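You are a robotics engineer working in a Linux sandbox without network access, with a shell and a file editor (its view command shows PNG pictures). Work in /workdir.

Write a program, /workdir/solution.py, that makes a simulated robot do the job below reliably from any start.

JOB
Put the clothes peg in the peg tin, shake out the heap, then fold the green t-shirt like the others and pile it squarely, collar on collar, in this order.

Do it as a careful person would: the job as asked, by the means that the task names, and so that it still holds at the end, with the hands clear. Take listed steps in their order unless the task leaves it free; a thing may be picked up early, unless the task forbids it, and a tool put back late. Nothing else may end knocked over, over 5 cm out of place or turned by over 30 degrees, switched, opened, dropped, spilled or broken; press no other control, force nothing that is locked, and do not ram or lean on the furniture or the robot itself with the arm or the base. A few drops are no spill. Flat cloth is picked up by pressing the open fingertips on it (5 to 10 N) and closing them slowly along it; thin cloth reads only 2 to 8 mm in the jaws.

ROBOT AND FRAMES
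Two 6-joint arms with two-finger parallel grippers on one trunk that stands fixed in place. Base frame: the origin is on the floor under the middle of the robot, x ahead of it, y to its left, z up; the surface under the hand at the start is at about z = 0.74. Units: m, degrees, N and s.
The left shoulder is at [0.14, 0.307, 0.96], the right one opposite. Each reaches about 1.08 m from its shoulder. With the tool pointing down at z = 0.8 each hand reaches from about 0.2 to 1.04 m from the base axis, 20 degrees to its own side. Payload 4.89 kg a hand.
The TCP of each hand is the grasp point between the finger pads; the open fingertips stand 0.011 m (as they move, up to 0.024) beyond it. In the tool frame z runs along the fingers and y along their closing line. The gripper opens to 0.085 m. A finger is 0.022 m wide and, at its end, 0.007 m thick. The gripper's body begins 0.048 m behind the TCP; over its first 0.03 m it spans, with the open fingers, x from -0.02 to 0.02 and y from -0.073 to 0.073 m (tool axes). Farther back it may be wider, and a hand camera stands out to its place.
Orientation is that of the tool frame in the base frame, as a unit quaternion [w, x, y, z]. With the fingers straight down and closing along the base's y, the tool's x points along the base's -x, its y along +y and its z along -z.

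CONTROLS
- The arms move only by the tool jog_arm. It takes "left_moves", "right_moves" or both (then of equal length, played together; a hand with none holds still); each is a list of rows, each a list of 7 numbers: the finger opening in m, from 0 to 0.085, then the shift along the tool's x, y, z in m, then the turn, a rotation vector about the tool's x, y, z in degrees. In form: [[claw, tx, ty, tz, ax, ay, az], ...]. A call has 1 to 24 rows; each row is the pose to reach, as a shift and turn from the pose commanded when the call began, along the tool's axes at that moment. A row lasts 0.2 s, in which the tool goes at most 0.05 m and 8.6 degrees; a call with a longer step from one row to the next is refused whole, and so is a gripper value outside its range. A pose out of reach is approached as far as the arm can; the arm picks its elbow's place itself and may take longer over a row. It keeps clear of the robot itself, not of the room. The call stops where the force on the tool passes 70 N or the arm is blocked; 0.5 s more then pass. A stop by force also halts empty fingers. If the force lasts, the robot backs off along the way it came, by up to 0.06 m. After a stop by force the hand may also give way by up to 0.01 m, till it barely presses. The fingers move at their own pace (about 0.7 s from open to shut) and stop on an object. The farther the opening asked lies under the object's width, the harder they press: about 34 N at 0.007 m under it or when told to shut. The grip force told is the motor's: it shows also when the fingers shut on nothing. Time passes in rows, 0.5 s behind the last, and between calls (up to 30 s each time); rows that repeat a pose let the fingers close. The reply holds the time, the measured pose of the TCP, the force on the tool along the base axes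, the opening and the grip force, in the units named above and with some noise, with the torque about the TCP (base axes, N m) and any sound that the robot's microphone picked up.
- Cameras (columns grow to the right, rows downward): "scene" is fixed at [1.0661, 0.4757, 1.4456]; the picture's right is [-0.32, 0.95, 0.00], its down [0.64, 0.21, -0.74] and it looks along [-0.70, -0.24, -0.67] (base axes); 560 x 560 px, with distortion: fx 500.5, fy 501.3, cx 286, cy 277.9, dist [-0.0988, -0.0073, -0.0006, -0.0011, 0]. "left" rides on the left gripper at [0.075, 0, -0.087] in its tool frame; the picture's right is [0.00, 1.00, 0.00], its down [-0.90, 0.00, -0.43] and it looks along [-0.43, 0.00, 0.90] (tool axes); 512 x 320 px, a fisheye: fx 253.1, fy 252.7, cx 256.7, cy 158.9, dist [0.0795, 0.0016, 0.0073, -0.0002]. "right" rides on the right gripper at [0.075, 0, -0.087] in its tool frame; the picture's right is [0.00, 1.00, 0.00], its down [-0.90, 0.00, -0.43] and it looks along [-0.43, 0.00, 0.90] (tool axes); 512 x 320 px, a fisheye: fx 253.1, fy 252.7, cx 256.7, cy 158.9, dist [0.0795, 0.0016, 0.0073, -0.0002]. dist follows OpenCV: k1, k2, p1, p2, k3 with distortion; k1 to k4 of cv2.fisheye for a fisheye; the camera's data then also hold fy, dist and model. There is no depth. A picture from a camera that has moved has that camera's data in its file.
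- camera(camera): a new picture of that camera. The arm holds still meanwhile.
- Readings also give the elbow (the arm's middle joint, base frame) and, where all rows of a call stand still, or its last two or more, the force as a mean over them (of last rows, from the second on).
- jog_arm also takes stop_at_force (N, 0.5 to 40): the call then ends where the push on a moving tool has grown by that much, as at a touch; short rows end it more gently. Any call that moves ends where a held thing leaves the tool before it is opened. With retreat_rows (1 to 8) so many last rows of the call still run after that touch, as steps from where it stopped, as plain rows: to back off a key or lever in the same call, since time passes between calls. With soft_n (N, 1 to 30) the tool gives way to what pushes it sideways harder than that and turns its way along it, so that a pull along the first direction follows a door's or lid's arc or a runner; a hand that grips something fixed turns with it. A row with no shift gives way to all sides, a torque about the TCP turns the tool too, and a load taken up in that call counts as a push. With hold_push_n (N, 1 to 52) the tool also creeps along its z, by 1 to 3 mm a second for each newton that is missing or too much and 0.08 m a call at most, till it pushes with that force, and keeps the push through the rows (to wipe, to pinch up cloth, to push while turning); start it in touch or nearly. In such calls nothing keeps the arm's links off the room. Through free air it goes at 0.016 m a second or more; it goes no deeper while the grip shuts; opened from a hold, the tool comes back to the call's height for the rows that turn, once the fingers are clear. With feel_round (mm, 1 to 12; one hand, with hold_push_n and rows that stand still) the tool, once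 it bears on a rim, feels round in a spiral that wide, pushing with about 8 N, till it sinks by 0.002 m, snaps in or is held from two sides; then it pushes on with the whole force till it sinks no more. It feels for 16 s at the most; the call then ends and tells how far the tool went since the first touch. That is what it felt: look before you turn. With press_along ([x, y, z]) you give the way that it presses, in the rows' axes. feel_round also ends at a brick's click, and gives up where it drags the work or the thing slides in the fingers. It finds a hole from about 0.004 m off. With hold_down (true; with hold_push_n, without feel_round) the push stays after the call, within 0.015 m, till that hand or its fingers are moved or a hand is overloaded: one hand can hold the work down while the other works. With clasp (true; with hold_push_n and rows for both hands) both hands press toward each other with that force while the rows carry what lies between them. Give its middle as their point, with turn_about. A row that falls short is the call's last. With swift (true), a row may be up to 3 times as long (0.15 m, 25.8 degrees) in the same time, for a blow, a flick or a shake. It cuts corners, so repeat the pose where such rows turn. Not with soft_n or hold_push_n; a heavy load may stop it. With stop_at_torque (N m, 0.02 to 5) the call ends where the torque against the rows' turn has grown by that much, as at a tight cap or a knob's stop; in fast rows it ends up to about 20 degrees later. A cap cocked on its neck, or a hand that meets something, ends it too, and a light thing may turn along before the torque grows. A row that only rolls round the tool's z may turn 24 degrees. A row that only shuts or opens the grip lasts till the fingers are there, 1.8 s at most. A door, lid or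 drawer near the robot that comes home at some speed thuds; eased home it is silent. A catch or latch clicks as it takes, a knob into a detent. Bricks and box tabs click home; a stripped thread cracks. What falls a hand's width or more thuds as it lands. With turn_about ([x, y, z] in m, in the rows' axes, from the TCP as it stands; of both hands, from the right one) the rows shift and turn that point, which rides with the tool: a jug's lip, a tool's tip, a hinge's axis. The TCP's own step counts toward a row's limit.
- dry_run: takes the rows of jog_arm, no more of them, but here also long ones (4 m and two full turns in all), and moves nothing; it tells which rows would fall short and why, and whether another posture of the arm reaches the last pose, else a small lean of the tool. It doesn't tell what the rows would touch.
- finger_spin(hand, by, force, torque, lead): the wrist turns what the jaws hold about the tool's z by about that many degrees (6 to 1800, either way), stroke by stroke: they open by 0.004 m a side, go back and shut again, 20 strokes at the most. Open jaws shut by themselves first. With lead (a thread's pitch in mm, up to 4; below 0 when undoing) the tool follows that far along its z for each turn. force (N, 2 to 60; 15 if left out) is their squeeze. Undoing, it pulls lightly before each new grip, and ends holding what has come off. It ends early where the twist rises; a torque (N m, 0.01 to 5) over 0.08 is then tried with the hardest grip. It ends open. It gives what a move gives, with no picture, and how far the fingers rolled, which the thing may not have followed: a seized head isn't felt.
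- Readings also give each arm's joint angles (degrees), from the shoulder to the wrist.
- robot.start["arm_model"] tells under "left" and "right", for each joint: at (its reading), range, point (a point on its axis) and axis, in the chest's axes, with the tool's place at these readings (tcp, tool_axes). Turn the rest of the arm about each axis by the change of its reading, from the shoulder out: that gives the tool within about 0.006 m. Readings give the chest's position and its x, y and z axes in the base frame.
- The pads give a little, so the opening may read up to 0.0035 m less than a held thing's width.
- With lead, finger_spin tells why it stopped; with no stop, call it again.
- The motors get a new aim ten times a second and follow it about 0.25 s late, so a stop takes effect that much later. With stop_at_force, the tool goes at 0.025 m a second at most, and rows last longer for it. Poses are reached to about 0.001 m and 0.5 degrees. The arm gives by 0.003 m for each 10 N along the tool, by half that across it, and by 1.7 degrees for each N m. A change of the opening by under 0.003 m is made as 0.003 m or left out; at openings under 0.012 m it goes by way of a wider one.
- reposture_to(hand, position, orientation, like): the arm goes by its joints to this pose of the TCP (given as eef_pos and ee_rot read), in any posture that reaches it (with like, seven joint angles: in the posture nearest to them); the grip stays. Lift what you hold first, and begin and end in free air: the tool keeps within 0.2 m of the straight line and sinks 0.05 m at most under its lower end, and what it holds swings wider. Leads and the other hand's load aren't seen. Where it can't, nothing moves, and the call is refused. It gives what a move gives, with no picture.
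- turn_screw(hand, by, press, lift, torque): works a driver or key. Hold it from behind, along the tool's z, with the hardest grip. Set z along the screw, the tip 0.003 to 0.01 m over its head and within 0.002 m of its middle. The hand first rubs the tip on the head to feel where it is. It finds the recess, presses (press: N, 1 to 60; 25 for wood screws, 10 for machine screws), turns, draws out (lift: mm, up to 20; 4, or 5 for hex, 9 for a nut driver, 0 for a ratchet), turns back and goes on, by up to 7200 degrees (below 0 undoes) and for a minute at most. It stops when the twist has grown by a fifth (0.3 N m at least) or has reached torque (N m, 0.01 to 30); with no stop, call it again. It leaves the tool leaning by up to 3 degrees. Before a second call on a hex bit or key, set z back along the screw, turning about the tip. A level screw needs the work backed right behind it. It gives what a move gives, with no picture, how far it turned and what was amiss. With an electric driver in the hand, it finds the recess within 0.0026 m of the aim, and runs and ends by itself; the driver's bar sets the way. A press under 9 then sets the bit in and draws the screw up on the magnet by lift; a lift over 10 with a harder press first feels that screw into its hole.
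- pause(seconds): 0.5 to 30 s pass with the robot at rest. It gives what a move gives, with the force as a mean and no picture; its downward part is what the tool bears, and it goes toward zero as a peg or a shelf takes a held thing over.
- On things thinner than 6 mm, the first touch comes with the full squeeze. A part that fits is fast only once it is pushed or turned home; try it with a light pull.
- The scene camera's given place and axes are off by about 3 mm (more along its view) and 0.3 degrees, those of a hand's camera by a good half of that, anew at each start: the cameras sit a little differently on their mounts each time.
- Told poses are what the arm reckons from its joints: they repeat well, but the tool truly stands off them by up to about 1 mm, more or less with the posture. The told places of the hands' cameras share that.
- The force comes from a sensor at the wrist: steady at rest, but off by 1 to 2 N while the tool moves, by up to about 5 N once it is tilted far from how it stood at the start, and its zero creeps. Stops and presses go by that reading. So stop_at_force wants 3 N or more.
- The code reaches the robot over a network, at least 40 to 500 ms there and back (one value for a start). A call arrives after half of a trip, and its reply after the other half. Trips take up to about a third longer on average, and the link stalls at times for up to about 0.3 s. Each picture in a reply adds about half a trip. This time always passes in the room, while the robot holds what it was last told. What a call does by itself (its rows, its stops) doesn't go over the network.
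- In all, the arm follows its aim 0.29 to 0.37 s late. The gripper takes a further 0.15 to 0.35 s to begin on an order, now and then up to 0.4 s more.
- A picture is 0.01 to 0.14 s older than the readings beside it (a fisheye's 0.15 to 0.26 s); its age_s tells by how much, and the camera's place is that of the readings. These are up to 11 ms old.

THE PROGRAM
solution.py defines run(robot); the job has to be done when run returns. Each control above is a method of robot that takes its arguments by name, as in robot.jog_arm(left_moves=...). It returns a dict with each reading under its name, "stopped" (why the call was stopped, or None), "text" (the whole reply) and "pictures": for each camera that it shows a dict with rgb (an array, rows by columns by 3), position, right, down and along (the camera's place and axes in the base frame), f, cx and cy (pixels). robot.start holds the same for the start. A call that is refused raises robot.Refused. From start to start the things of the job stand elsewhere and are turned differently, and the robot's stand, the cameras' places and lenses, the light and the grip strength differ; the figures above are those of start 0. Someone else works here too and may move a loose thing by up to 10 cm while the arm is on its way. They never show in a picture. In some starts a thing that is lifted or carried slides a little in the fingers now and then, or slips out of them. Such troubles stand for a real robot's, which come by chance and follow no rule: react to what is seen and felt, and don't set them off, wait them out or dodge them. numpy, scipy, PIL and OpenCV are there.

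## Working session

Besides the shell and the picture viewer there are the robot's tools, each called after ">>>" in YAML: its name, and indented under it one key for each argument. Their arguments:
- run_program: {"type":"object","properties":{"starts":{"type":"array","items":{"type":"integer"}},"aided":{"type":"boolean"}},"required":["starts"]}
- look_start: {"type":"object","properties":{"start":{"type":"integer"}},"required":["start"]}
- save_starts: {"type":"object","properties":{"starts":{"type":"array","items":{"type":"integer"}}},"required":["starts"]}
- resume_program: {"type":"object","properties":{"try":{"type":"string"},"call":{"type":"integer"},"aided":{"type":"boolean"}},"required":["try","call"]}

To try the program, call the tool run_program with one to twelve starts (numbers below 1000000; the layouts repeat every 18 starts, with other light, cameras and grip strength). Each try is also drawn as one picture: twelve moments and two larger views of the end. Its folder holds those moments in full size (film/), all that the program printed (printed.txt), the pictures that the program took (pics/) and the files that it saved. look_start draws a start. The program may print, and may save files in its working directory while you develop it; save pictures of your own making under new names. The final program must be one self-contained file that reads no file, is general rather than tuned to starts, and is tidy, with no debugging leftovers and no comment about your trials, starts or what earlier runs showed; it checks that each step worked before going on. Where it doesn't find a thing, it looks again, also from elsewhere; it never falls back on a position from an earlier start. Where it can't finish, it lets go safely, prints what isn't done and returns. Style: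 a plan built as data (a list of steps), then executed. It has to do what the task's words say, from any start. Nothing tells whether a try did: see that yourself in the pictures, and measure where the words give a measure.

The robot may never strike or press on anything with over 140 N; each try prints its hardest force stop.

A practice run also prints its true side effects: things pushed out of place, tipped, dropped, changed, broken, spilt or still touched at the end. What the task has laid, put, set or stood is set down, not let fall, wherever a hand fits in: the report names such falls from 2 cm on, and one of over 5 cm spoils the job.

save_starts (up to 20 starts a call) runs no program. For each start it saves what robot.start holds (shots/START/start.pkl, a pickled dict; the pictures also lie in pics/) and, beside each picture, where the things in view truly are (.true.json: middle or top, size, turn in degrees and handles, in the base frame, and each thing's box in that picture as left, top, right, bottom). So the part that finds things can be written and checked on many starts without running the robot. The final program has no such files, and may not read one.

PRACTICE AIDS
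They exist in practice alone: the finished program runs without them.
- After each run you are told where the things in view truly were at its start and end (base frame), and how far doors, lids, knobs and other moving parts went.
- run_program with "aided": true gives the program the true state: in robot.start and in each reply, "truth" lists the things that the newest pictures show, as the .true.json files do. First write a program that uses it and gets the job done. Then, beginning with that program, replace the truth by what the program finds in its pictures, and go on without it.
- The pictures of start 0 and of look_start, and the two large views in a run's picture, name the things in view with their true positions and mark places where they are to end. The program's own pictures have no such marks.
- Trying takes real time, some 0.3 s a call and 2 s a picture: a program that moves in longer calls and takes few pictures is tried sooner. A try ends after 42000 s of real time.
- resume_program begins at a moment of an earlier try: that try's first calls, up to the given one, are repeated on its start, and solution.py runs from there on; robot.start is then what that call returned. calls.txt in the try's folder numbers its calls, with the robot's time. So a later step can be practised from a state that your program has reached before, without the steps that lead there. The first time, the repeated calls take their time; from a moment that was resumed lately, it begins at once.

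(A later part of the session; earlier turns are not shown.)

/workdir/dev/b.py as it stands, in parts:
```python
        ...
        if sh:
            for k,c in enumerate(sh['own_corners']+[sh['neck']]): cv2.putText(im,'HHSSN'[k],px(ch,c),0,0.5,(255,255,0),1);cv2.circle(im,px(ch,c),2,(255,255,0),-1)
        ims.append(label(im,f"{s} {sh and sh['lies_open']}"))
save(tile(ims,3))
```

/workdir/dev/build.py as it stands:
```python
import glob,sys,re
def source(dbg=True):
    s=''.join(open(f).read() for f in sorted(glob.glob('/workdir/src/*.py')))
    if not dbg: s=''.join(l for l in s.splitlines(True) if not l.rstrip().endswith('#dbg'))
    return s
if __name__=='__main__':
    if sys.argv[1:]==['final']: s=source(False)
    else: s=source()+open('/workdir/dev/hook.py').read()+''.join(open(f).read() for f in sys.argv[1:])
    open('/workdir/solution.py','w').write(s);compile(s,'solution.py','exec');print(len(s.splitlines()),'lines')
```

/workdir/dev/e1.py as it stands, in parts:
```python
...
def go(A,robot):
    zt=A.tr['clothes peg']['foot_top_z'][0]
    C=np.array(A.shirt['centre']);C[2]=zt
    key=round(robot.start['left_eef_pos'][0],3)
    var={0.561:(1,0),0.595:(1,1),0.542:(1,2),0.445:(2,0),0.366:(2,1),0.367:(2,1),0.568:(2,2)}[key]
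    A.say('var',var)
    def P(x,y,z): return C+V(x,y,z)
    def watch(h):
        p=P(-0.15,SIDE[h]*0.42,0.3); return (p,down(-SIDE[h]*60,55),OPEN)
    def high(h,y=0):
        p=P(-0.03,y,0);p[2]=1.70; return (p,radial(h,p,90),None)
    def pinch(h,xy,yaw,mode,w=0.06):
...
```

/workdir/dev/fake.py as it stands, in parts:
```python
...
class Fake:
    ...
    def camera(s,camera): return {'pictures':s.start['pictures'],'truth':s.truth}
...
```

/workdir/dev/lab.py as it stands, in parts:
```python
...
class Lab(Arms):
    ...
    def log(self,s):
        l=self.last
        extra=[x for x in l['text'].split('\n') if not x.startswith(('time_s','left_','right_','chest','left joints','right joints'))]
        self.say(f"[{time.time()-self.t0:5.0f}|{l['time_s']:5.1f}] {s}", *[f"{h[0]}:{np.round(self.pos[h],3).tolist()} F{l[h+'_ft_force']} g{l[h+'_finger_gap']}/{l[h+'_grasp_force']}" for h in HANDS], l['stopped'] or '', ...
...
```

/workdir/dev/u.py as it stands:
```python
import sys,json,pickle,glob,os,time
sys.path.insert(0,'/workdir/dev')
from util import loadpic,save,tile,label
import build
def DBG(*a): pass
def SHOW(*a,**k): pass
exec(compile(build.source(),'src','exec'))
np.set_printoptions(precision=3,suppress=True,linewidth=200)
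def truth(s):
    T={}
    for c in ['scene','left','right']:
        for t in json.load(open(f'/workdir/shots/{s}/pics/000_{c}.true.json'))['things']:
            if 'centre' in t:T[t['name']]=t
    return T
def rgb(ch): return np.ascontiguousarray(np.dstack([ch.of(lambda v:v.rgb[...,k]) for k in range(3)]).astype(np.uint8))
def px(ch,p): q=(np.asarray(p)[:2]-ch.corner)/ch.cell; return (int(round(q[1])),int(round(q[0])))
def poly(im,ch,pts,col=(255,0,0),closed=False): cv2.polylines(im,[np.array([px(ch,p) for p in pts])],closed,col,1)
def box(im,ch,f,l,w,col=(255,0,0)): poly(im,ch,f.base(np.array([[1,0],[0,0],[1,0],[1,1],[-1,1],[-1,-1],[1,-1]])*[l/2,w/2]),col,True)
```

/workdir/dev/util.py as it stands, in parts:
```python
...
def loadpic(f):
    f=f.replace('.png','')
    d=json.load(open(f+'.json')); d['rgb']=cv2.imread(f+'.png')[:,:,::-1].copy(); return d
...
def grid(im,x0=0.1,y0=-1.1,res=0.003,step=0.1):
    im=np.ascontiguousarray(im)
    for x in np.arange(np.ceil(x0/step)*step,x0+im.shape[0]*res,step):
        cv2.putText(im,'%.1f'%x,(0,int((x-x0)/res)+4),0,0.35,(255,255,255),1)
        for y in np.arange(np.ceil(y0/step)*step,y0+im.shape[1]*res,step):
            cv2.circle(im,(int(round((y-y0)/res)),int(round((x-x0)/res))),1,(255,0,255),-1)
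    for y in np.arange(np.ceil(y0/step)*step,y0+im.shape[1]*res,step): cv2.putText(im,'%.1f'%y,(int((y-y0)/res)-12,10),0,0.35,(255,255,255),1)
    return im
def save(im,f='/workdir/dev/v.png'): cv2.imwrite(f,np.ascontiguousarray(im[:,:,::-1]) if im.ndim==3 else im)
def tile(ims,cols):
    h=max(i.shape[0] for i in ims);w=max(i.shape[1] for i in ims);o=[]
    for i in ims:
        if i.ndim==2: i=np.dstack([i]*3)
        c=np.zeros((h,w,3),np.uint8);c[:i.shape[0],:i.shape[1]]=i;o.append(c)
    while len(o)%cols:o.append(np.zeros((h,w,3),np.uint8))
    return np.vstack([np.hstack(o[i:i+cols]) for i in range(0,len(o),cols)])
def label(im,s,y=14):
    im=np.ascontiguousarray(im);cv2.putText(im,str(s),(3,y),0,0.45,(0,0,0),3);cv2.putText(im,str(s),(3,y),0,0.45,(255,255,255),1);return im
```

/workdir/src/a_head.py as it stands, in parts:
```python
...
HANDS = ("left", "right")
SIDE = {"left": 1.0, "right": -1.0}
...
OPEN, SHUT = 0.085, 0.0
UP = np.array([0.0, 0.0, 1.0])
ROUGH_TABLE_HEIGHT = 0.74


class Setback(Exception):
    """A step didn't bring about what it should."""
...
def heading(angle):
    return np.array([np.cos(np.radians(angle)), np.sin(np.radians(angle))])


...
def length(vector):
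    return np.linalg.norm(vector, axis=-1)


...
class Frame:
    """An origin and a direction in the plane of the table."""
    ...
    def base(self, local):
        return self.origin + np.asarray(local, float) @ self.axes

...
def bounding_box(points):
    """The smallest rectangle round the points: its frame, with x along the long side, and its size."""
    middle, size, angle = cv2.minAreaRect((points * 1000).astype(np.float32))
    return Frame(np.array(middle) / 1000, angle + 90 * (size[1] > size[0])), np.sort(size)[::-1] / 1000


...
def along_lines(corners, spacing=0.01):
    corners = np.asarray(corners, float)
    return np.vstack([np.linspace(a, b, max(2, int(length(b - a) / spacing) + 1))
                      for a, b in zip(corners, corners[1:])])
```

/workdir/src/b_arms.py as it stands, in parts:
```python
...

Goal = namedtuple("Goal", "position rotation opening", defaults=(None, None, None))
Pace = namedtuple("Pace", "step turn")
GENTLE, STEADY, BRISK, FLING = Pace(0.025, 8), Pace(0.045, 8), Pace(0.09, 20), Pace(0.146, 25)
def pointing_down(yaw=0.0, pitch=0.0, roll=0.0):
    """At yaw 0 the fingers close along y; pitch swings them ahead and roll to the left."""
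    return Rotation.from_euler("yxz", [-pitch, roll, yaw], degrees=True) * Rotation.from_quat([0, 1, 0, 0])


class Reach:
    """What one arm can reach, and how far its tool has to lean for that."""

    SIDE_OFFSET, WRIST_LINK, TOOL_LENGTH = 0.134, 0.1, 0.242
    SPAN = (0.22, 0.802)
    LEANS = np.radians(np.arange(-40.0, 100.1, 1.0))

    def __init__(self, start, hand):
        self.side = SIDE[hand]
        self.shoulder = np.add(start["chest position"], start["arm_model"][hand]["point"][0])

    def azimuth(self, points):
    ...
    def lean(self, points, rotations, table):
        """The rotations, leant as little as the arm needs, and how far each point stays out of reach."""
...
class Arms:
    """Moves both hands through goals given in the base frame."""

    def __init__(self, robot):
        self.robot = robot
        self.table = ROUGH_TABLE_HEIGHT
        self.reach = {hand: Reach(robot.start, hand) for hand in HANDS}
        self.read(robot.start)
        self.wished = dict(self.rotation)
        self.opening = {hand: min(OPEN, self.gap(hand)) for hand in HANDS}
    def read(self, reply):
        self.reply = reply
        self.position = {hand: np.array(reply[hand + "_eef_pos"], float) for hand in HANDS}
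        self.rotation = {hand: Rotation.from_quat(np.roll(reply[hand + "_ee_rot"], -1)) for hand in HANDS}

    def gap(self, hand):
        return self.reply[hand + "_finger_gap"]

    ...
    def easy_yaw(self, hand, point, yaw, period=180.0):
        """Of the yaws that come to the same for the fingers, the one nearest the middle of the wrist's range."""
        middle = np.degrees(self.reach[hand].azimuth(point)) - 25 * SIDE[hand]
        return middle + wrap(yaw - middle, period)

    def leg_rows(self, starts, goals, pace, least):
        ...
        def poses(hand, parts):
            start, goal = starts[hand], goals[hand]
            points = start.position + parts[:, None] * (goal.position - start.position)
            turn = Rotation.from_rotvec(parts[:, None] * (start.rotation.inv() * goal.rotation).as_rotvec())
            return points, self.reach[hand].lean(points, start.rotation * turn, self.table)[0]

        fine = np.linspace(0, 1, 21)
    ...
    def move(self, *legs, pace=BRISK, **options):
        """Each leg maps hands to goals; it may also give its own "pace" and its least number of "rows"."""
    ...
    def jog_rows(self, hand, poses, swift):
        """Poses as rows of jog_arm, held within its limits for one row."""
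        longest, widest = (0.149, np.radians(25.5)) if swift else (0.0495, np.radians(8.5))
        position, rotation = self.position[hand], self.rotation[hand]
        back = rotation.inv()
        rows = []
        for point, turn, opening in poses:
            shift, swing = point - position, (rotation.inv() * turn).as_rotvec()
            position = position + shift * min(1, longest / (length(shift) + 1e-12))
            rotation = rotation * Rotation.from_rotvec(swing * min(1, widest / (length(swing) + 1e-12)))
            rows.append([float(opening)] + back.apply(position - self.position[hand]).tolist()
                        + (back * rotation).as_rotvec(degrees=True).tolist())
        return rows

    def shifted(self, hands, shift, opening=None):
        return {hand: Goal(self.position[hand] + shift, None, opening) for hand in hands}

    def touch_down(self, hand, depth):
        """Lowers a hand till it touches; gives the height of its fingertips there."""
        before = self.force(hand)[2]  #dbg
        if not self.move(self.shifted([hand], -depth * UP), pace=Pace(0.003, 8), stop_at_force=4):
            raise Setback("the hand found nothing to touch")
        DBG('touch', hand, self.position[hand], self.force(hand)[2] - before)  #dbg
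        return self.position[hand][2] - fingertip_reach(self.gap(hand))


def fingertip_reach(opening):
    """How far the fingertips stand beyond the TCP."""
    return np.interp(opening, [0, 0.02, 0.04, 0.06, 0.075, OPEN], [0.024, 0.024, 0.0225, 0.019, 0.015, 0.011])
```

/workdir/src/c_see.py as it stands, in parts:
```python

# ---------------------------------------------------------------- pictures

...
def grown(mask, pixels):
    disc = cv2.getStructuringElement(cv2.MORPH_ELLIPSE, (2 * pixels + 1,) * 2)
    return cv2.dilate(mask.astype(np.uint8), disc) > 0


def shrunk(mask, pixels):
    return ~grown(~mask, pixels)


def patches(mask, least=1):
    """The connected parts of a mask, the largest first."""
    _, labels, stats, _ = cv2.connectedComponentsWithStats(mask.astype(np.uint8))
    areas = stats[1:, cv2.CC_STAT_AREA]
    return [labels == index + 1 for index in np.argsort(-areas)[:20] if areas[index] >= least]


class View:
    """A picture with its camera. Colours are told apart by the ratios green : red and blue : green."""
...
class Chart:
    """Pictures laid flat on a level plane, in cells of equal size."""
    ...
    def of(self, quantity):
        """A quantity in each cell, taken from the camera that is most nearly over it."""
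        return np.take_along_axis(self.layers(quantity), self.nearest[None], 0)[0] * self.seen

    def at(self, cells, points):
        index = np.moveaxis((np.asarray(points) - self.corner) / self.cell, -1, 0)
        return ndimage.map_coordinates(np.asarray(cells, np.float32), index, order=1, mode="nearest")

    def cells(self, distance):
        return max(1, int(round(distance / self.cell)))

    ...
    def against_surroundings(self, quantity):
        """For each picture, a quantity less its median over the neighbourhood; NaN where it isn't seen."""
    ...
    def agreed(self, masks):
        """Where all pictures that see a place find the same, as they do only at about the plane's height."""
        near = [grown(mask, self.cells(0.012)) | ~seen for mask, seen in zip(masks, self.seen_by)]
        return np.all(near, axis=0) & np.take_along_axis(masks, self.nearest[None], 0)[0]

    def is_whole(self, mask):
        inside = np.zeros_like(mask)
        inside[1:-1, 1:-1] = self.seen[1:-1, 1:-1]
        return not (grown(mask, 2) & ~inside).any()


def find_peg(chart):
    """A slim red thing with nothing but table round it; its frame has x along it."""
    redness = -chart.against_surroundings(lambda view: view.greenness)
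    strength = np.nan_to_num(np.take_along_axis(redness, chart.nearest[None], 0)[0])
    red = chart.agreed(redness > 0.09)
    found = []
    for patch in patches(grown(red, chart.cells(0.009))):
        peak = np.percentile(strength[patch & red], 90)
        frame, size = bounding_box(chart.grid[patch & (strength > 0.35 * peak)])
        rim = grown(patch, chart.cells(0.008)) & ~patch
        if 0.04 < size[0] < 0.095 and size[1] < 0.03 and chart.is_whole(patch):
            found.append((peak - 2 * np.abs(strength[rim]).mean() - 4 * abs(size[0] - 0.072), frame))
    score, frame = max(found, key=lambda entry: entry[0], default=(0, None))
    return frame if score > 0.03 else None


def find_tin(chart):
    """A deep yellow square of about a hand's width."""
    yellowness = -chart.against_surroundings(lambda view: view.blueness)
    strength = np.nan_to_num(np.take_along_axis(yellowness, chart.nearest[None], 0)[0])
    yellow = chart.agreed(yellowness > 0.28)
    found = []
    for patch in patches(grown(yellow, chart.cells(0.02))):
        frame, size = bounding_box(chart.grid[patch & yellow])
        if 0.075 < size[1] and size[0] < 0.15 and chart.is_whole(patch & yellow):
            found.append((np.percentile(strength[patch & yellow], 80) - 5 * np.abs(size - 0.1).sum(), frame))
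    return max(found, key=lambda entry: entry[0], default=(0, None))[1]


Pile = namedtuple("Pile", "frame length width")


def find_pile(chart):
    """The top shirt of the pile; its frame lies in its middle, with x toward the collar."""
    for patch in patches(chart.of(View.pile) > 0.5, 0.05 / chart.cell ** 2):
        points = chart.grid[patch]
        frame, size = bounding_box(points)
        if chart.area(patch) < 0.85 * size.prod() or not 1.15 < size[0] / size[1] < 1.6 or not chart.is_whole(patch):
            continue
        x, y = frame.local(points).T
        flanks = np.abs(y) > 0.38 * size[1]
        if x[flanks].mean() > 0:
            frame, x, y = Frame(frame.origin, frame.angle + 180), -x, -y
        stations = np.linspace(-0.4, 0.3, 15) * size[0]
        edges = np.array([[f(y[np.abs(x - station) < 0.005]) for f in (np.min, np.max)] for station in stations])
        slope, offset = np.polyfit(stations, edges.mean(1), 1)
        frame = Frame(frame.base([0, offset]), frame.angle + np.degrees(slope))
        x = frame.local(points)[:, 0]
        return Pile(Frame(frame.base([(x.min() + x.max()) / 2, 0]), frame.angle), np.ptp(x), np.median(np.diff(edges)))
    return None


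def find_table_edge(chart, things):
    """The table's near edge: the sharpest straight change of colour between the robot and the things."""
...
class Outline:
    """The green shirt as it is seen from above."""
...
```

View /workdir/dev/v.png

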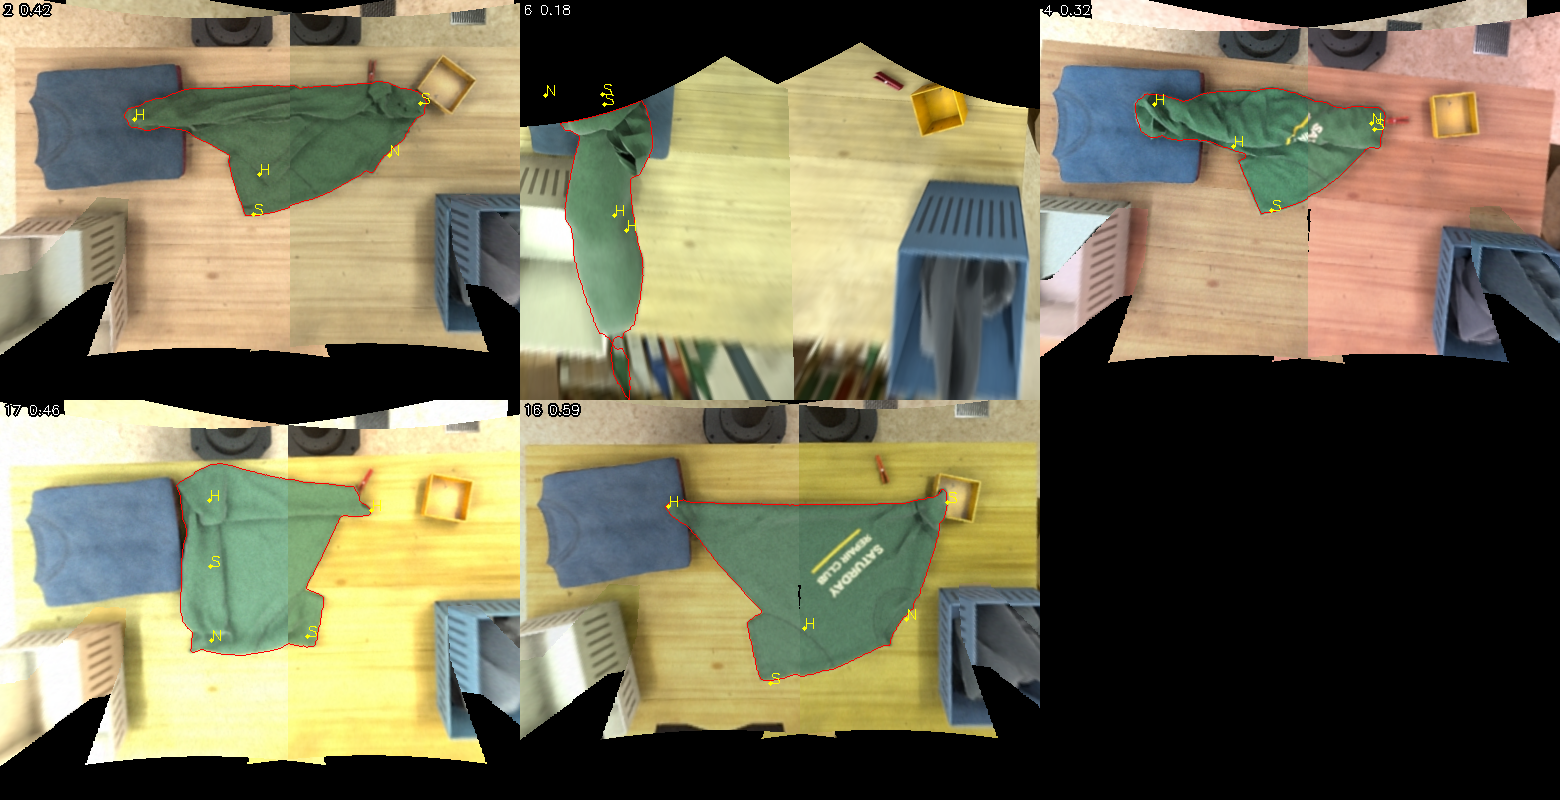

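```bash
cd /workdir && python3 - <<'E'
import re
s=open('src/b_arms.py').read()
s=s.replace("SIDE_OFFSET, WRIST_LINK, TOOL_LENGTH = 0.134, 0.1, 0.242","SIDE_OFFSET, WRIST_LINK, TOOL_LENGTH = 0.134, 0.1, 0.242 + TIP")
s=s.replace('''Goal = namedtuple(''','''TIP = 0.024
Goal = namedtuple(''')
s=s.replace('"""Moves both hands through goals given in the base frame."""','"""Moves both hands through goals in the base frame. A hand\'s position is the tip of its shut fingers."""')
s=s.replace('''        self.position = {hand: np.array(reply[hand + "_eef_pos"], float) for hand in HANDS}
        self.rotation = {hand: Rotation.from_quat(np.roll(reply[hand + "_ee_rot"], -1)) for hand in HANDS}
''','''        self.rotation = {hand: Rotation.from_quat(np.roll(reply[hand + "_ee_rot"], -1)) for hand in HANDS}
        self.tcp = {hand: np.array(reply[hand + "_eef_pos"], float) for hand in HANDS}
        self.position = {hand: self.tcp[hand] + self.rotation[hand].apply(TIP * UP) for hand in HANDS}
''')
s=s.replace('''            return points, self.reach[hand].lean(points, start.rotation * turn, self.table)[0]
''','''            turns = self.reach[hand].lean(points, start.rotation * turn, self.table)[0]
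            return points - turns.apply(TIP * UP), turns
''')
s=s.replace('''        position, rotation = self.position[hand], self.rotation[hand]
        back''','''        position, rotation = self.tcp[hand], self.rotation[hand]
        back''').replace("back.apply(position - self.position[hand])","back.apply(position - self.tcp[hand])")
s=s.replace('"""Poses as rows of jog_arm,','"""Poses of the TCP as rows of jog_arm,')
s=s[:s.index("    def touch_down")]+'''    def touch_down(self, hand, depth):
        """Lowers a hand till it touches; gives the height of what it touches."""
        if not self.move(self.shifted([hand], -depth * UP), pace=Pace(0.003, 8), stop_at_force=4):
            raise Setback("the hand found nothing to touch")
        return self.position[hand][2] + drawn_back(self.gap(hand))


def drawn_back(opening):
    """How far the fingertips draw back toward the wrist as they open."""
    return np.interp(opening, [0.02, 0.04, 0.06, 0.075, OPEN], [0, 0.0015, 0.005, 0.009, 0.013])
'''
open('src/b_arms.py','w').write(s)

s=open('src/c_see.py').read()
a=s.index("def find_tin");b=s.index("Pile = namedtuple")
s=s[:a]+'''def find_tin(chart):
    """A square of about a hand's width whose walls are a deeper yellow than the table."""
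    yellowness = -chart.against_surroundings(lambda view: view.blueness + view.greenness / 2)
    strength = np.nan_to_num(np.take_along_axis(yellowness, chart.nearest[None], 0)[0])
    square = along_lines([[1, 1], [-1, 1], [-1, -1], [1, -1], [1, 1]], 0.1)
    found = []
    for level in (0.12, 0.18, 0.27, 0.4, 0.6):
        yellow = chart.agreed(yellowness > level)
        for patch in patches(grown(yellow, chart.cells(0.012))):
            frame, size = bounding_box(chart.grid[patch & yellow])
            if 0.075 < size[1] and size[0] < 0.14 and chart.is_whole(patch & yellow):
                wall, table = (chart.at(strength, frame.base(square * (size / 2 + out))) for out in (-0.005, 0.012))
                found.append((min(0.4, np.percentile(wall - table, 30)) - 5 * np.abs(size - TIN_WIDTH).sum(), frame))
    score, frame = max(found, key=lambda entry: entry[0], default=(0, None))
    return frame if score > -0.05 else None


'''+s[b:]
s=s.replace('''        flanks = np.abs(y) > 0.38 * size[1]
        if x[flanks].mean() > 0:
''','''        flanks = np.abs(np.abs(y) / size[1] - 0.45) < 0.02
        if np.ptp(x[flanks]) / 2 + x[flanks].min() > 0:
''')
s=s.replace('''    redness = -chart.against_surroundings(lambda view: view.greenness)
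''','''    redness = chart.against_surroundings(lambda view: view.blueness / 3 - view.greenness)
''')
open('src/c_see.py','w').write(s)
s=open('src/a_head.py').read()
s=s.replace("ROUGH_TABLE_HEIGHT = 0.74\n","ROUGH_TABLE_HEIGHT = 0.74\nTIN_WIDTH, TIN_HEIGHT = 0.1, 0.04\n")
open('src/a_head.py','w').write(s)
E
cat > src/e_job.py <<'E'


# ---------------------------------------------------------------- the job

STILL = {"rows": 1}


class Job:
    """The steps of the job and what they have found out. The bench frame stands on the table's near edge,
    midway between the pile and the tin, with x running away from the robot."""

    def __init__(self, robot):
        self.robot = robot
        self.arms = Arms(robot)
        self.bench = self.pile = self.pile_top = self.tin = self.peg = None

    @property
    def table(self):
        return self.arms.table

    def above(self, place, height):
        return np.r_[place[:2], self.table + height]

    # ------------------------------------------------------------ looking

    def view(self, camera):
        picture = self.robot.camera(camera=camera)["pictures"][camera]
        return View(picture, camera not in HANDS or self.arms.gap(camera) > 0.08)

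    def survey(self, middle):
        """Pictures of the table round a place, from both empty hands."""
        x = np.clip(middle[0] - 0.1, 0.4, 0.58)
        self.arms.move({hand: Goal(self.above([x, middle[1] + 0.22 * SIDE[hand]], 0.55), pointing_down(0, -12), OPEN)
                        for hand in HANDS}, STILL)
        return [self.view(hand) for hand in HANDS]

    def peer_goal(self, hand, place, height, yaw, opening=None):
        """The pose from which a hand's camera looks straight down on a place."""
        return Goal(self.above(place + 0.04 * heading(yaw), height), pointing_down(yaw, -15), opening)

    def find_things(self):
        whole_table = dict(middle=[0.65, 0], half_size=np.array([0.55, 1.0]), cell=0.004)
        try:
            sideways = Outline(Chart([self.view("scene")], self.table + 0.05, [0.62, 0], 0.42, 0.005)).middle[1]
        except Setback:
            sideways = 0.0
        for offset in ([0.6, 0], [0.5, -0.12], [0.68, 0.12]):
            views = self.survey(np.add(offset, [0, sideways]))
            low, high = (Chart(views, self.table + height, **whole_table) for height in (0.008, TIN_HEIGHT))
            self.peg, self.tin, self.pile = find_peg(low), find_tin(high), find_pile(high)
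            SHOW('things', high, peg=self.peg, tin=self.tin, pile=self.pile)  #dbg
            if self.peg and self.tin and self.pile:
                things = np.vstack([self.pile_corners(), self.peg.origin, self.tin.origin])
                self.bench = find_table_edge(low, things)
                return
        raise Setback("the peg, the tin and the pile aren't all to be seen")

    def pile_corners(self):
        corners = np.array([[1, 1], [-1, 1], [-1, -1], [1, -1]])
        return self.pile.frame.base(corners * [self.pile.length / 2, self.pile.width / 2])

    def look_at_pile(self):
        for _ in range(3):
            expected = self.pile.frame.origin
            self.arms.move({"right": self.peer_goal("right", expected, 0.42, 0, OPEN)}, STILL)
            chart = Chart([self.view("right")], self.pile_top - 0.005, expected, 0.36)
            pile = find_pile(chart) or find_pile(Chart(self.survey(expected + [0, 0.3]), self.pile_top, expected, 0.5))
            SHOW('pile', chart, pile=pile)  #dbg
            if pile:
                self.pile = pile
                if length(pile.frame.origin - expected) < 0.03:
                    return
        raise Setback("the pile isn't to be seen")

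    def measure_pile(self):
        self.pile_top = self.table + 0.04
        self.look_at_pile()
        self.arms.move({"right": Goal(self.above(self.pile.frame.origin, 0.1), pointing_down(), 0.03)})
        self.pile_top = self.arms.touch_down("right", 0.11)
        self.arms.move(self.arms.shifted(["right"], 0.08 * UP))
        self.look_at_pile()

    # ------------------------------------------------------------ the peg

    def search(self, finder, height, near):
        for offset in ([0, 0], [-0.1, -0.15], [0.1, 0.1]):
            views = self.survey(near + [0.05, -0.22] + offset)
            found = finder(Chart(views, self.table + height, near, 0.45, 0.004))
            if found:
                return found
        raise Setback("the peg or its tin is no longer to be seen")

    def pick_up_peg(self):
        arms, hand = self.arms, "left"
        heights = [0.2, 0.075]
        for _ in range(8):
            yaw = self.peg_yaw(hand)
            arms.move({hand: Goal(self.above(self.peg.origin, heights[0]), pointing_down(yaw), OPEN)}, STILL)
            chart = Chart([self.view(hand)], self.table + 0.01, self.peg.origin, 0.18, 0.0015)
            peg = find_peg(chart)
            SHOW('peg', chart, peg=peg)  #dbg
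            if peg and length(peg.origin - self.peg.origin) < 0.02:
                heights.pop(0)
            else:
                heights = [0.2, 0.075]
                arms.move({hand: Goal(self.above(arms.position[hand], 0.2))})
            self.peg = peg or self.search(find_peg, 0.008, self.peg.origin)
            if not heights:
                break
        else:
            raise Setback("the peg doesn't keep still")
        arms.move({hand: Goal(self.above(self.peg.origin, 0.06), pointing_down(self.peg_yaw(hand)), 0.04), "rows": 3},
                  {hand: Goal(self.above(self.peg.origin, 0.03))}, pace=GENTLE)
        ground = arms.touch_down(hand, 0.06)
        arms.move(arms.shifted([hand], 0.0035 * UP), {hand: Goal(opening=0.008)}, pace=GENTLE)
        arms.move(arms.shifted([hand], 0.1 * UP), pace=STEADY)
        if not 0.0095 < arms.gap(hand) < 0.025:
            raise Setback("the peg isn't between the fingers")
        arms.table = ground

    def peg_yaw(self, hand):
        return self.arms.easy_yaw(hand, self.peg.origin, self.peg.angle)

    def look_at_tin(self, hand, height):
        """Centres a hand's camera over the tin."""
        for _ in range(4):
            expected = self.tin.origin
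            yaw = self.arms.easy_yaw(hand, expected, self.tin.angle + 45, 90)
            self.arms.move({hand: Goal(self.above(expected + 0.06 * heading(yaw), height), pointing_down(yaw, -8))},
                           STILL)
            view = self.view(hand)
            chart = Chart([view], self.table + TIN_HEIGHT, expected, 0.22, 0.002)
            tin = find_tin(chart)
            SHOW('tin', chart, tin=tin)  #dbg
            self.tin = tin or find_tin(Chart([self.view("scene")], self.table + 0.03, expected, 0.25)) or self.tin
            if tin and length(tin.origin - expected) < 0.025:
                return view
            height += 0.0 if tin else 0.08
        raise Setback("the tin isn't to be seen")

    def put_peg_in_tin(self):
        arms, hand = self.arms, "left"
        self.look_at_tin(hand, 0.24)
        yaw = arms.easy_yaw(hand, self.tin.origin, self.tin.angle + 45, 90)
        arms.move({hand: Goal(self.above(self.tin.origin, 0.1), pointing_down(yaw))},
                  {hand: Goal(self.above(self.tin.origin, TIN_HEIGHT + 0.01)), "pace": GENTLE})
        if arms.touch_down(hand, TIN_HEIGHT + 0.015) > self.table + 0.015:
            arms.move(arms.shifted([hand], 0.08 * UP))
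            raise Setback("the peg met the tin's rim")
        arms.move({hand: Goal(opening=0.028)}, arms.shifted([hand], 0.09 * UP), pace=GENTLE)
        arms.move({hand: Goal(opening=OPEN)})
        chart = Chart([self.look_at_tin(hand, 0.2)], self.table + 0.012, self.tin.origin, 0.045, 0.0015)
        SHOW('in', chart)  #dbg
E
cat > src/z_plan.py <<'E'


Step = namedtuple("Step", "name action")
PLAN = [Step("find", Job.find_things), Step("pile", Job.measure_pile), Step("peg", Job.pick_up_peg), Step("tin", Job.put_peg_in_tin)]

def run(robot):
    job = Job(robot)
    for step in PLAN:
        for _ in range(3):
            STEP(step.name, job)  #dbg
            try:
                step.action(job)
                break
            except Setback as e:
                DBG('SETBACK', e)
E
cat > dev/hook.py <<'E'


import time as _time, pickle as _pickle, traceback as _tb
np.set_printoptions(precision=3, suppress=True, linewidth=200)
_L = {'f': None, 'n': 0, 't0': _time.time(), 'k': 0, 'limit': 3600, 'states': []}
class _TimeUp(BaseException): pass
def DBG(*a):
    if _L['f'] is None: _L['f'] = open('log.txt', 'w')
    print(*[round(float(x), 4) if isinstance(x, (float, np.floating)) else x for x in a], file=_L['f'], flush=True)
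def _plain(v):
    if isinstance(v, Frame): return f'Frame({v.origin.round(5).tolist()},{v.angle:.3f})'
    if isinstance(v, tuple) and hasattr(v, '_fields'): return type(v).__name__ + '(' + ','.join(_plain(x) for x in v) + ')'
    if isinstance(v, np.ndarray): return f'np.array({v.round(5).tolist()})' if v.size < 400 else 'None'
    if isinstance(v, (float, np.floating)): return f'{v:.5f}'
    if isinstance(v, (bool, np.bool_)): return str(bool(v))
    if isinstance(v, dict): return '{' + ','.join(f'{k!r}:{_plain(x)}' for k, x in v.items()) + '}'
    if isinstance(v, (list, tuple)): return '[' + ','.join(_plain(x) for x in v) + ']'
    return repr(v) if isinstance(v, (int, str, type(None))) else 'None'
def STEP(name, job):
    DBG(f'== STEP {name} after call {_L["n"]}')
    st = {k: v for k, v in vars(job).items() if k not in ('robot', 'arms')}
    with open('states.txt', 'a') as f:
        print(_L['n'], name, _plain(st), _plain(job.table), _plain(job.arms.opening), _plain({h: r.as_quat() for h, r in job.arms.wished.items()}), sep='\t', file=f)
def SHOW(tag, ch, peg=None, tin=None, pile=None, mask=None, dots=(), lines=()):
    im = np.ascontiguousarray(np.dstack([ch.of(lambda v: v.rgb[..., k]) for k in range(3)]).astype(np.uint8))
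    def px(p): q = (np.asarray(p)[:2] - ch.corner) / ch.cell; return (int(round(q[1])), int(round(q[0])))
    def poly(pts, col): cv2.polylines(im, [np.array([px(p) for p in pts])], False, col, 1)
    def box(f, l, w, col): poly(f.base(np.array([[0, 0], [1, 0], [1, 1], [-1, 1], [-1, -1], [1, -1], [1, 0]]) * [l / 2, w / 2]), col)
    if mask is not None: cv2.drawContours(im, cv2.findContours(mask.astype(np.uint8), cv2.RETR_LIST, cv2.CHAIN_APPROX_NONE)[0], -1, (255, 0, 0), 1)
    if peg: box(peg, .074, .015, (0, 0, 255))
    if tin: box(tin, .1, .1, (0, 0, 255))
    if pile: box(pile.frame, pile.length, pile.width, (255, 0, 255))
    for l in lines: poly(l, (0, 255, 255))
    for d in dots: cv2.circle(im, px(d), 3, (255, 0, 255), -1)
    sh = _L.get('shirt')
    if sh and mask is not None:
        for k, c in enumerate(sh['own_corners'] + [sh['neck']]):
            cv2.putText(im, 'HHSSN'[k], px(c), 0, 0.4, (255, 255, 0), 1); cv2.circle(im, px(c), 1, (255, 255, 0), -1)
        cv2.putText(im, str(sh['lies_open']), (3, im.shape[0] - 5), 0, 0.5, (255, 0, 0), 2)
    _L['k'] += 1
    cv2.imwrite(f's{_L["k"]:02d}_{tag}.png', im[:, :, ::-1])
    DBG(f'   show s{_L["k"]:02d}_{tag}', *[_plain(x) for x in (peg, tin, pile) if x])
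class _Spy:
    def __init__(s, r): s.r = r; s.start = r.start; s.Refused = r.Refused
    def __getattr__(s, name):
        def call(**k):
            if _time.time() - _L['t0'] > _L['limit']: raise _TimeUp()
            l = getattr(s.r, name)(**k); _L['n'] += 1
            head = f"{_L['n']:3d}[{_time.time() - _L['t0']:4.0f}|{l.get('time_s', 0):5.1f}]"
            if name == 'camera':
                sh = [x for x in l.get('truth') or [] if 'green' in x['name']]
                _L['shirt'] = sh[0] if sh else _L.get('shirt')
                DBG(head, 'pic', k['camera'], *([str(sh[0][q]).replace(' ', '') for q in ('own_corners', 'neck', 'lies_open', 'top_z')] if sh else []))
                with open('truth.txt', 'a') as f: print(_L['n'], l.get('truth'), file=f)
            elif 'left_eef_pos' in l:
                extra = [x for x in l['text'].split('\n') if x and not x.startswith(('time_s', 'left_', 'right_', 'chest', 'left joints', 'right joints'))]
                hs = [h for h in HANDS if k.get(h + '_moves')] or HANDS
                DBG(head, len(k.get(hs[0] + '_moves') or []), ''.join(q[:2] for q in k if 'moves' not in q),
                    *[f"{h[0]}:{np.array(l[h + '_eef_pos'])} F{np.round(l[h + '_ft_force']).astype(int)} g{l[h + '_finger_gap'] * 1000:.1f}" for h in hs], ' | '.join(extra)[:230])
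            else: DBG(head, name, l['text'][:400])
            return l
        return call
_run = run
def run(robot):
    try: _run(_Spy(robot))
    except _TimeUp: DBG('TIME UP')
    except Exception: DBG(_tb.format_exc())
    DBG('END')
E
cd dev && python3 a.py | cut -c1-200; cat ../runs/004_start9/calls.txt | head -12 | cut -c1-150
```

```text
0  peg [-0.003 -0.004] 2 tin [-0.003 -0.001] -0 t=0.2 edge [ 0.351 -0.068] -11.0 pile [ 0.492 -0.38 ] -96.1 0.350 0.269
1  tin [ 0.009 -0.024] 3 t=0.2 edge [0.22  0.047] 12.0
2  peg [-0.01  -0.006] -1 tin [-0.01  -0.003] -1 t=0.2 edge [0.309 0.   ] 0.0 pile [ 0.511 -0.366] -85.5 0.355 0.269
3  peg [-0.003 -0.   ] -2 t=0.2 edge [ 0.497 -0.097] -11.0 pile [ 0.625 -0.326] -98.9 0.350 0.267[0.627, -0.332]-99.0
4  peg [-0.006 -0.005] -5 tin [-0.004 -0.003] 1 t=0.2 edge [ 0.356 -0.037] -6.0 pile [ 0.515 -0.421] -90.8 0.351 0.267[0.518, -0.422]-91.0
5  peg [-0.005  0.003] -0 tin [-0.004 -0.006] 1 t=0.2 edge [ 0.447 -0.039] -5.0 pile [ 0.617 -0.425] -95.2 0.349 0.267
6  peg [-0.001 -0.   ] 0 tin [-0.001 -0.004] -0
7  peg [-0.001 -0.005] -4 tin [ 0.005 -0.01 ] -1
8  peg [-0.003 -0.001] 2 tin [-0.002 -0.009] 1
9  peg [ 0.    -0.006] -10
10  peg [-0.004 -0.006] -1 tin [ 0.001 -0.005] -3
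11  peg [ 0.003 -0.003] 1 tin [ 0.006 -0.003] -0 t=0.2 edge [0.3   0.053] 10.0 pile [ 0.522 -0.361] -81.7 0.348 0.267
12  peg [-0.002 -0.006] 0 tin [-0.003 -0.01 ] 0 t=0.2 edge [0.298 0.069] 13.0
13  peg [-0.004 -0.001] 2 tin [-0.003 -0.003] 0 t=0.2 edge [0.256 0.036] 8.0 pile [ 0.523 -0.482] -76.6 0.350 0.268
14  peg [-0.003 -0.006] -1 tin [-0.001 -0.007] -0 t=0.2 edge [0.222 0.027] 7.0 pile [ 0.502 -0.752] -80.9 0.349 0.267
15  peg [-0.005 -0.005] 3 tin [-0.001 -0.016] -2 t=0.2 edge [0.375 0.039] 6.0[0.614, -0.378]-82.0
16  peg [-0.005 -0.004] 2 t=0.2 edge [0.299 0.005] 1.0 pile [ 0.501 -0.407] -81.2 0.348 0.266
17  peg [-0.006 -0.001] 0 tin [-0.004 -0.009] 1 t=0.2 edge [0.351 0.012] 2.0 pile [ 0.548 -0.373] -83.4 0.351 0.269
1 3.5 s jog_arm
2 8.6 s jog_arm
3 12.3 s jog_arm
4 12.4 s camera
5 12.5 s camera
6 16.1 s jog_arm
7 16.1 s camera
8 16.3 s camera
9 19.2 s jog_arm
10 19.3 s camera
11 21.7 s jog_arm
12 21.8 s camera
```

```bash
cd /workdir/dev && cat > b.py <<'E'
from u import *
ims=[]
for s in [0,2,3,4,7,8,12,15,16,17]:
    d=f'/workdir/runs/{"003" if s<12 else "005"}_start{s}'
    T=truth(s)
    V=[View(loadpic(sorted(glob.glob(d+f'/pics/*{c}.png'))[-1])) for c in HANDS]
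    ch=Chart(V[:1],0.78,T['peg tin']['top'][:2],0.13,0.0016)
    ims.append(label(rgb(ch),s))
    for q in (lambda v:v.blueness,lambda v:v.greenness,lambda v:v.lightness,lambda v:v.lightness+v.greenness+v.blueness):
        ims.append(np.clip(128+150*np.nan_to_num(ch.against_surroundings(q)[0]),0,255).astype(np.uint8))
save(tile(ims,10))
E
python3 b.py
```

```text
Traceback (most recent call last):
  File "/workdir/dev/b.py", line 7, in <module>
    ch=Chart(V[:1],0.78,T['peg tin']['top'][:2],0.13,0.0016)
                        ~~~~~~~~~~~~^^^^^^^
KeyError: 'top'
```

View /workdir/dev/v.png

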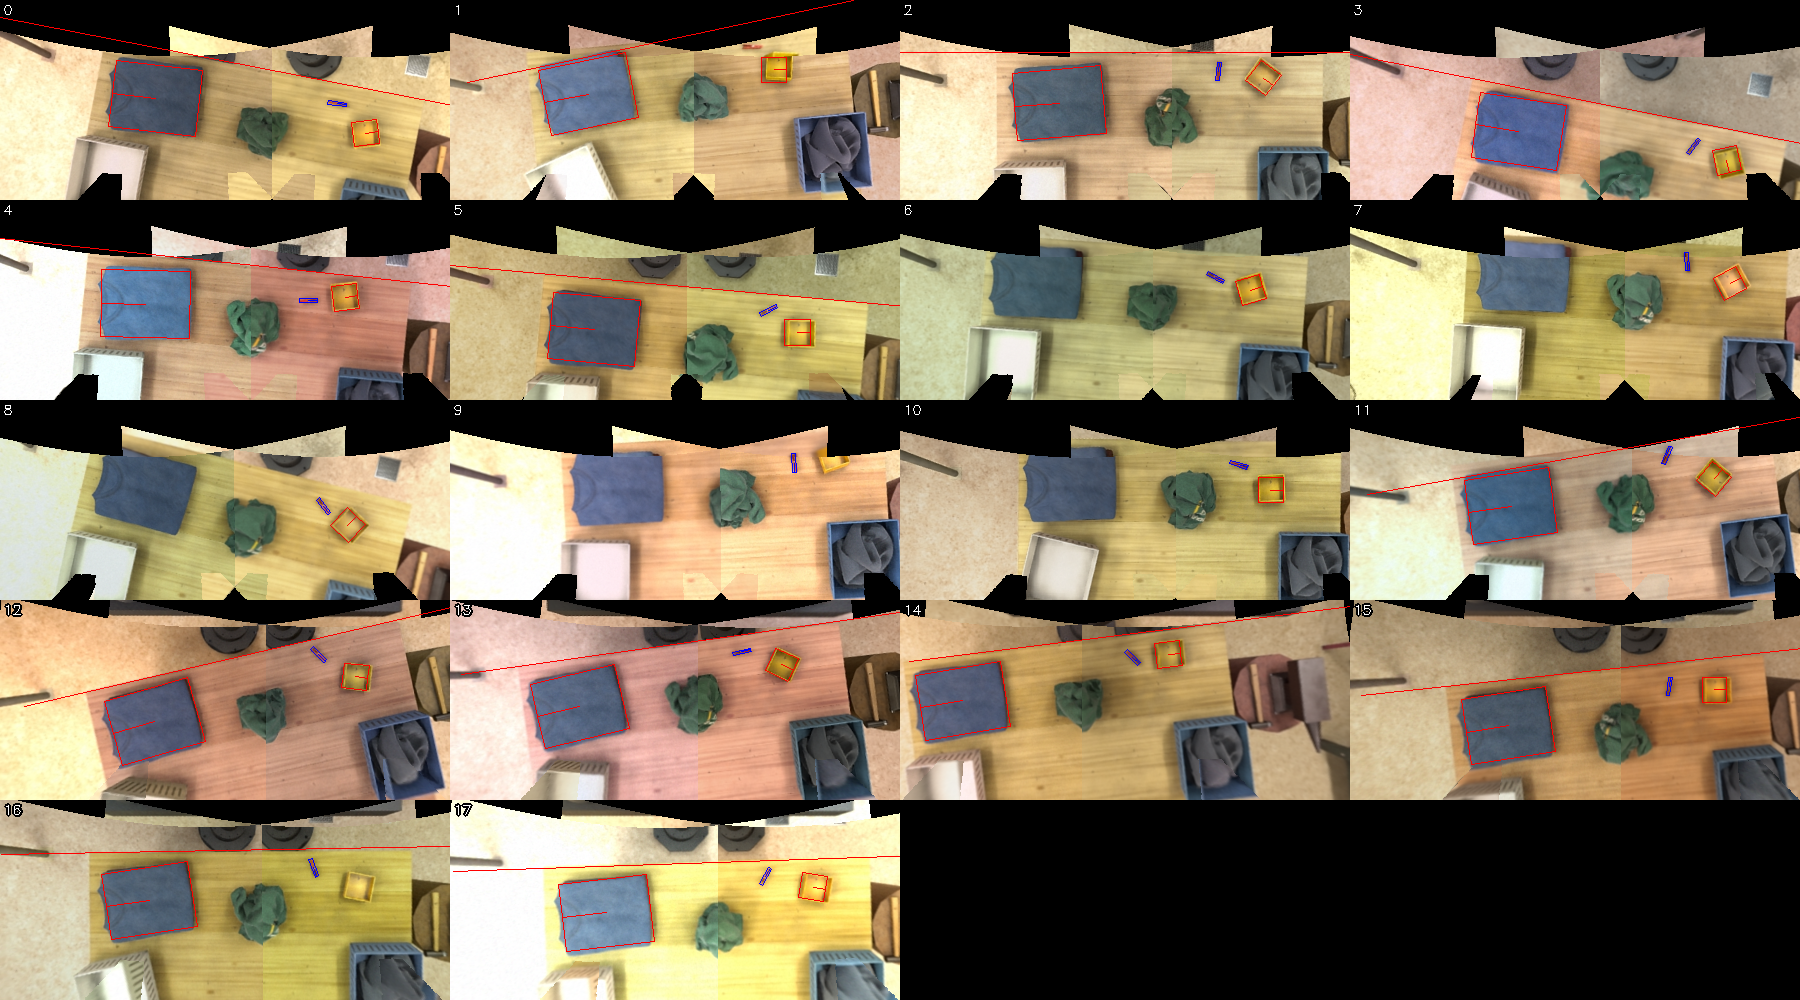

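```bash
cd /workdir && python3 - <<'E'
s=open('src/c_see.py').read()
a=s.index("def find_tin");b=s.index("Pile = namedtuple")
s=s[:a]+'''def find_tin(chart):
    """A yellow thing with a square rim and plain table round it."""
    colours = chart.of_colours()
    slopes = np.stack([ndimage.gaussian_filter(colours, [0.003 / chart.cell] * 2 + [0], order) / chart.cell
                       for order in ([1, 0, 0], [0, 1, 0])], -1) * shrunk(chart.seen, 3)[..., None, None]
    square = np.array([[1, 1], [-1, 1], [-1, -1], [1, -1], [1, 1]]) * TIN_WIDTH / 2
    busy = np.tanh(length(length(slopes)) / 20)
    yellow = chart.of(lambda view: (view.blueness < -0.33) & (view.greenness < 0.06))
    best = (0.2, None)
    for angle in range(0, 90, 5):
        frame = Frame([0, 0], angle)
        strengths = np.tanh(np.linalg.norm(slopes @ frame.axes.T.astype(np.float32), axis=2) / 20)
        lengthwise = strengths[..., 1] - strengths[..., 0]
        sides = [chart.mean_over(lengthwise * (-1) ** k, frame.base(np.linspace(*square[k:k + 2], 21)[3:-3]))
                 for k in range(4)]
        score = (np.min(sides, 0) + np.mean(sides, 0) - 1.5 * chart.mean_over(busy, along_lines(frame.base(1.7 * square)))
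                 - (chart.mean_over(yellow, along_lines(frame.base(0.9 * square))) < 0.5))
        if score.max() > best[0]:
            best = (score.max(), Frame(chart.grid.reshape(-1, 2)[score.argmax()], angle))
    DBG('tin score', best[0])  #dbg
    return best[1]


'''+s[b:]
s=s.replace('''    def at(self, cells, points):''','''    def of_colours(self):
        """The logarithms of red, green and blue in each cell."""
        return np.log(np.dstack([self.of(lambda view: view.rgb[..., k]) for k in range(3)]) + 20)

    def mean_over(self, cells, offsets):
        """For each cell, the mean of the cells that lie at these offsets from it."""
        steps = np.round(offsets / self.cell).astype(int)
        radius = np.abs(steps).max()
        kernel = np.zeros((2 * radius + 1,) * 2, np.float32)
        kernel[tuple((steps + radius).T)] = 1
        return cv2.filter2D(np.asarray(cells, np.float32), -1, kernel / kernel.sum(), borderType=cv2.BORDER_CONSTANT)

    def at(self, cells, points):''')
open('src/c_see.py','w').write(s)
E
cd dev && cat > b.py <<'E'
import u
from u import *
ims=[]
sc=[]
u.DBG=lambda *a: sc.append(round(float(a[1]),2))
for s in range(18):
    d=f'/workdir/runs/{"003" if s<12 else "005"}_start{s}'
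    V=[View(loadpic(sorted(glob.glob(d+f'/pics/*{c}.png'))[-1])) for c in HANDS]
    c2=Chart(V,0.78,[0.65,0],np.array([0.55,1.0]),0.004)
    t=time.time();tin=find_tin(c2);t=time.time()-t
    if tin:
        ch=Chart(V,0.78,tin.origin,0.13,0.0016);im=rgb(ch);box(im,ch,tin,.1,.1);ims.append(label(im,s))
        c2.seen&=length(c2.grid-tin.origin)>0.1
        t2=find_tin(c2)
    print(s,sc,t,t2 and t2.origin);sc.clear()
save(tile(ims,9))
E
python3 b.py
```

```text
0 [0.64, 0.2] 1.0945253372192383 None
1 [0.32, 0.2] 1.081155776977539 None
2 [0.56, 0.2] 1.0619938373565674 None
3 [0.84, 0.2] 1.0767295360565186 None
4 [0.67, 0.2] 1.0747597217559814 None
5 [0.5, 0.2] 1.0742754936218262 None
6 [0.62, 0.2] 1.0636529922485352 None
7 [0.75, 0.2] 1.0635180473327637 None
8 [0.68, 0.2] 1.0815815925598145 None
9 [0.2] 1.0575411319732666 None
10 [0.48, 0.2] 1.0234122276306152 None
11 [0.72, 0.2] 1.0135600566864014 None
12 [0.6, 0.2] 1.0464997291564941 None
13 [0.54, 0.2] 1.0348057746887207 None
14 [0.56, 0.2] 1.0413165092468262 None
15 [0.91, 0.2] 1.0698468685150146 None
16 [0.46, 0.2] 1.067096471786499 None
17 [0.53, 0.2] 1.089421033859253 None
```

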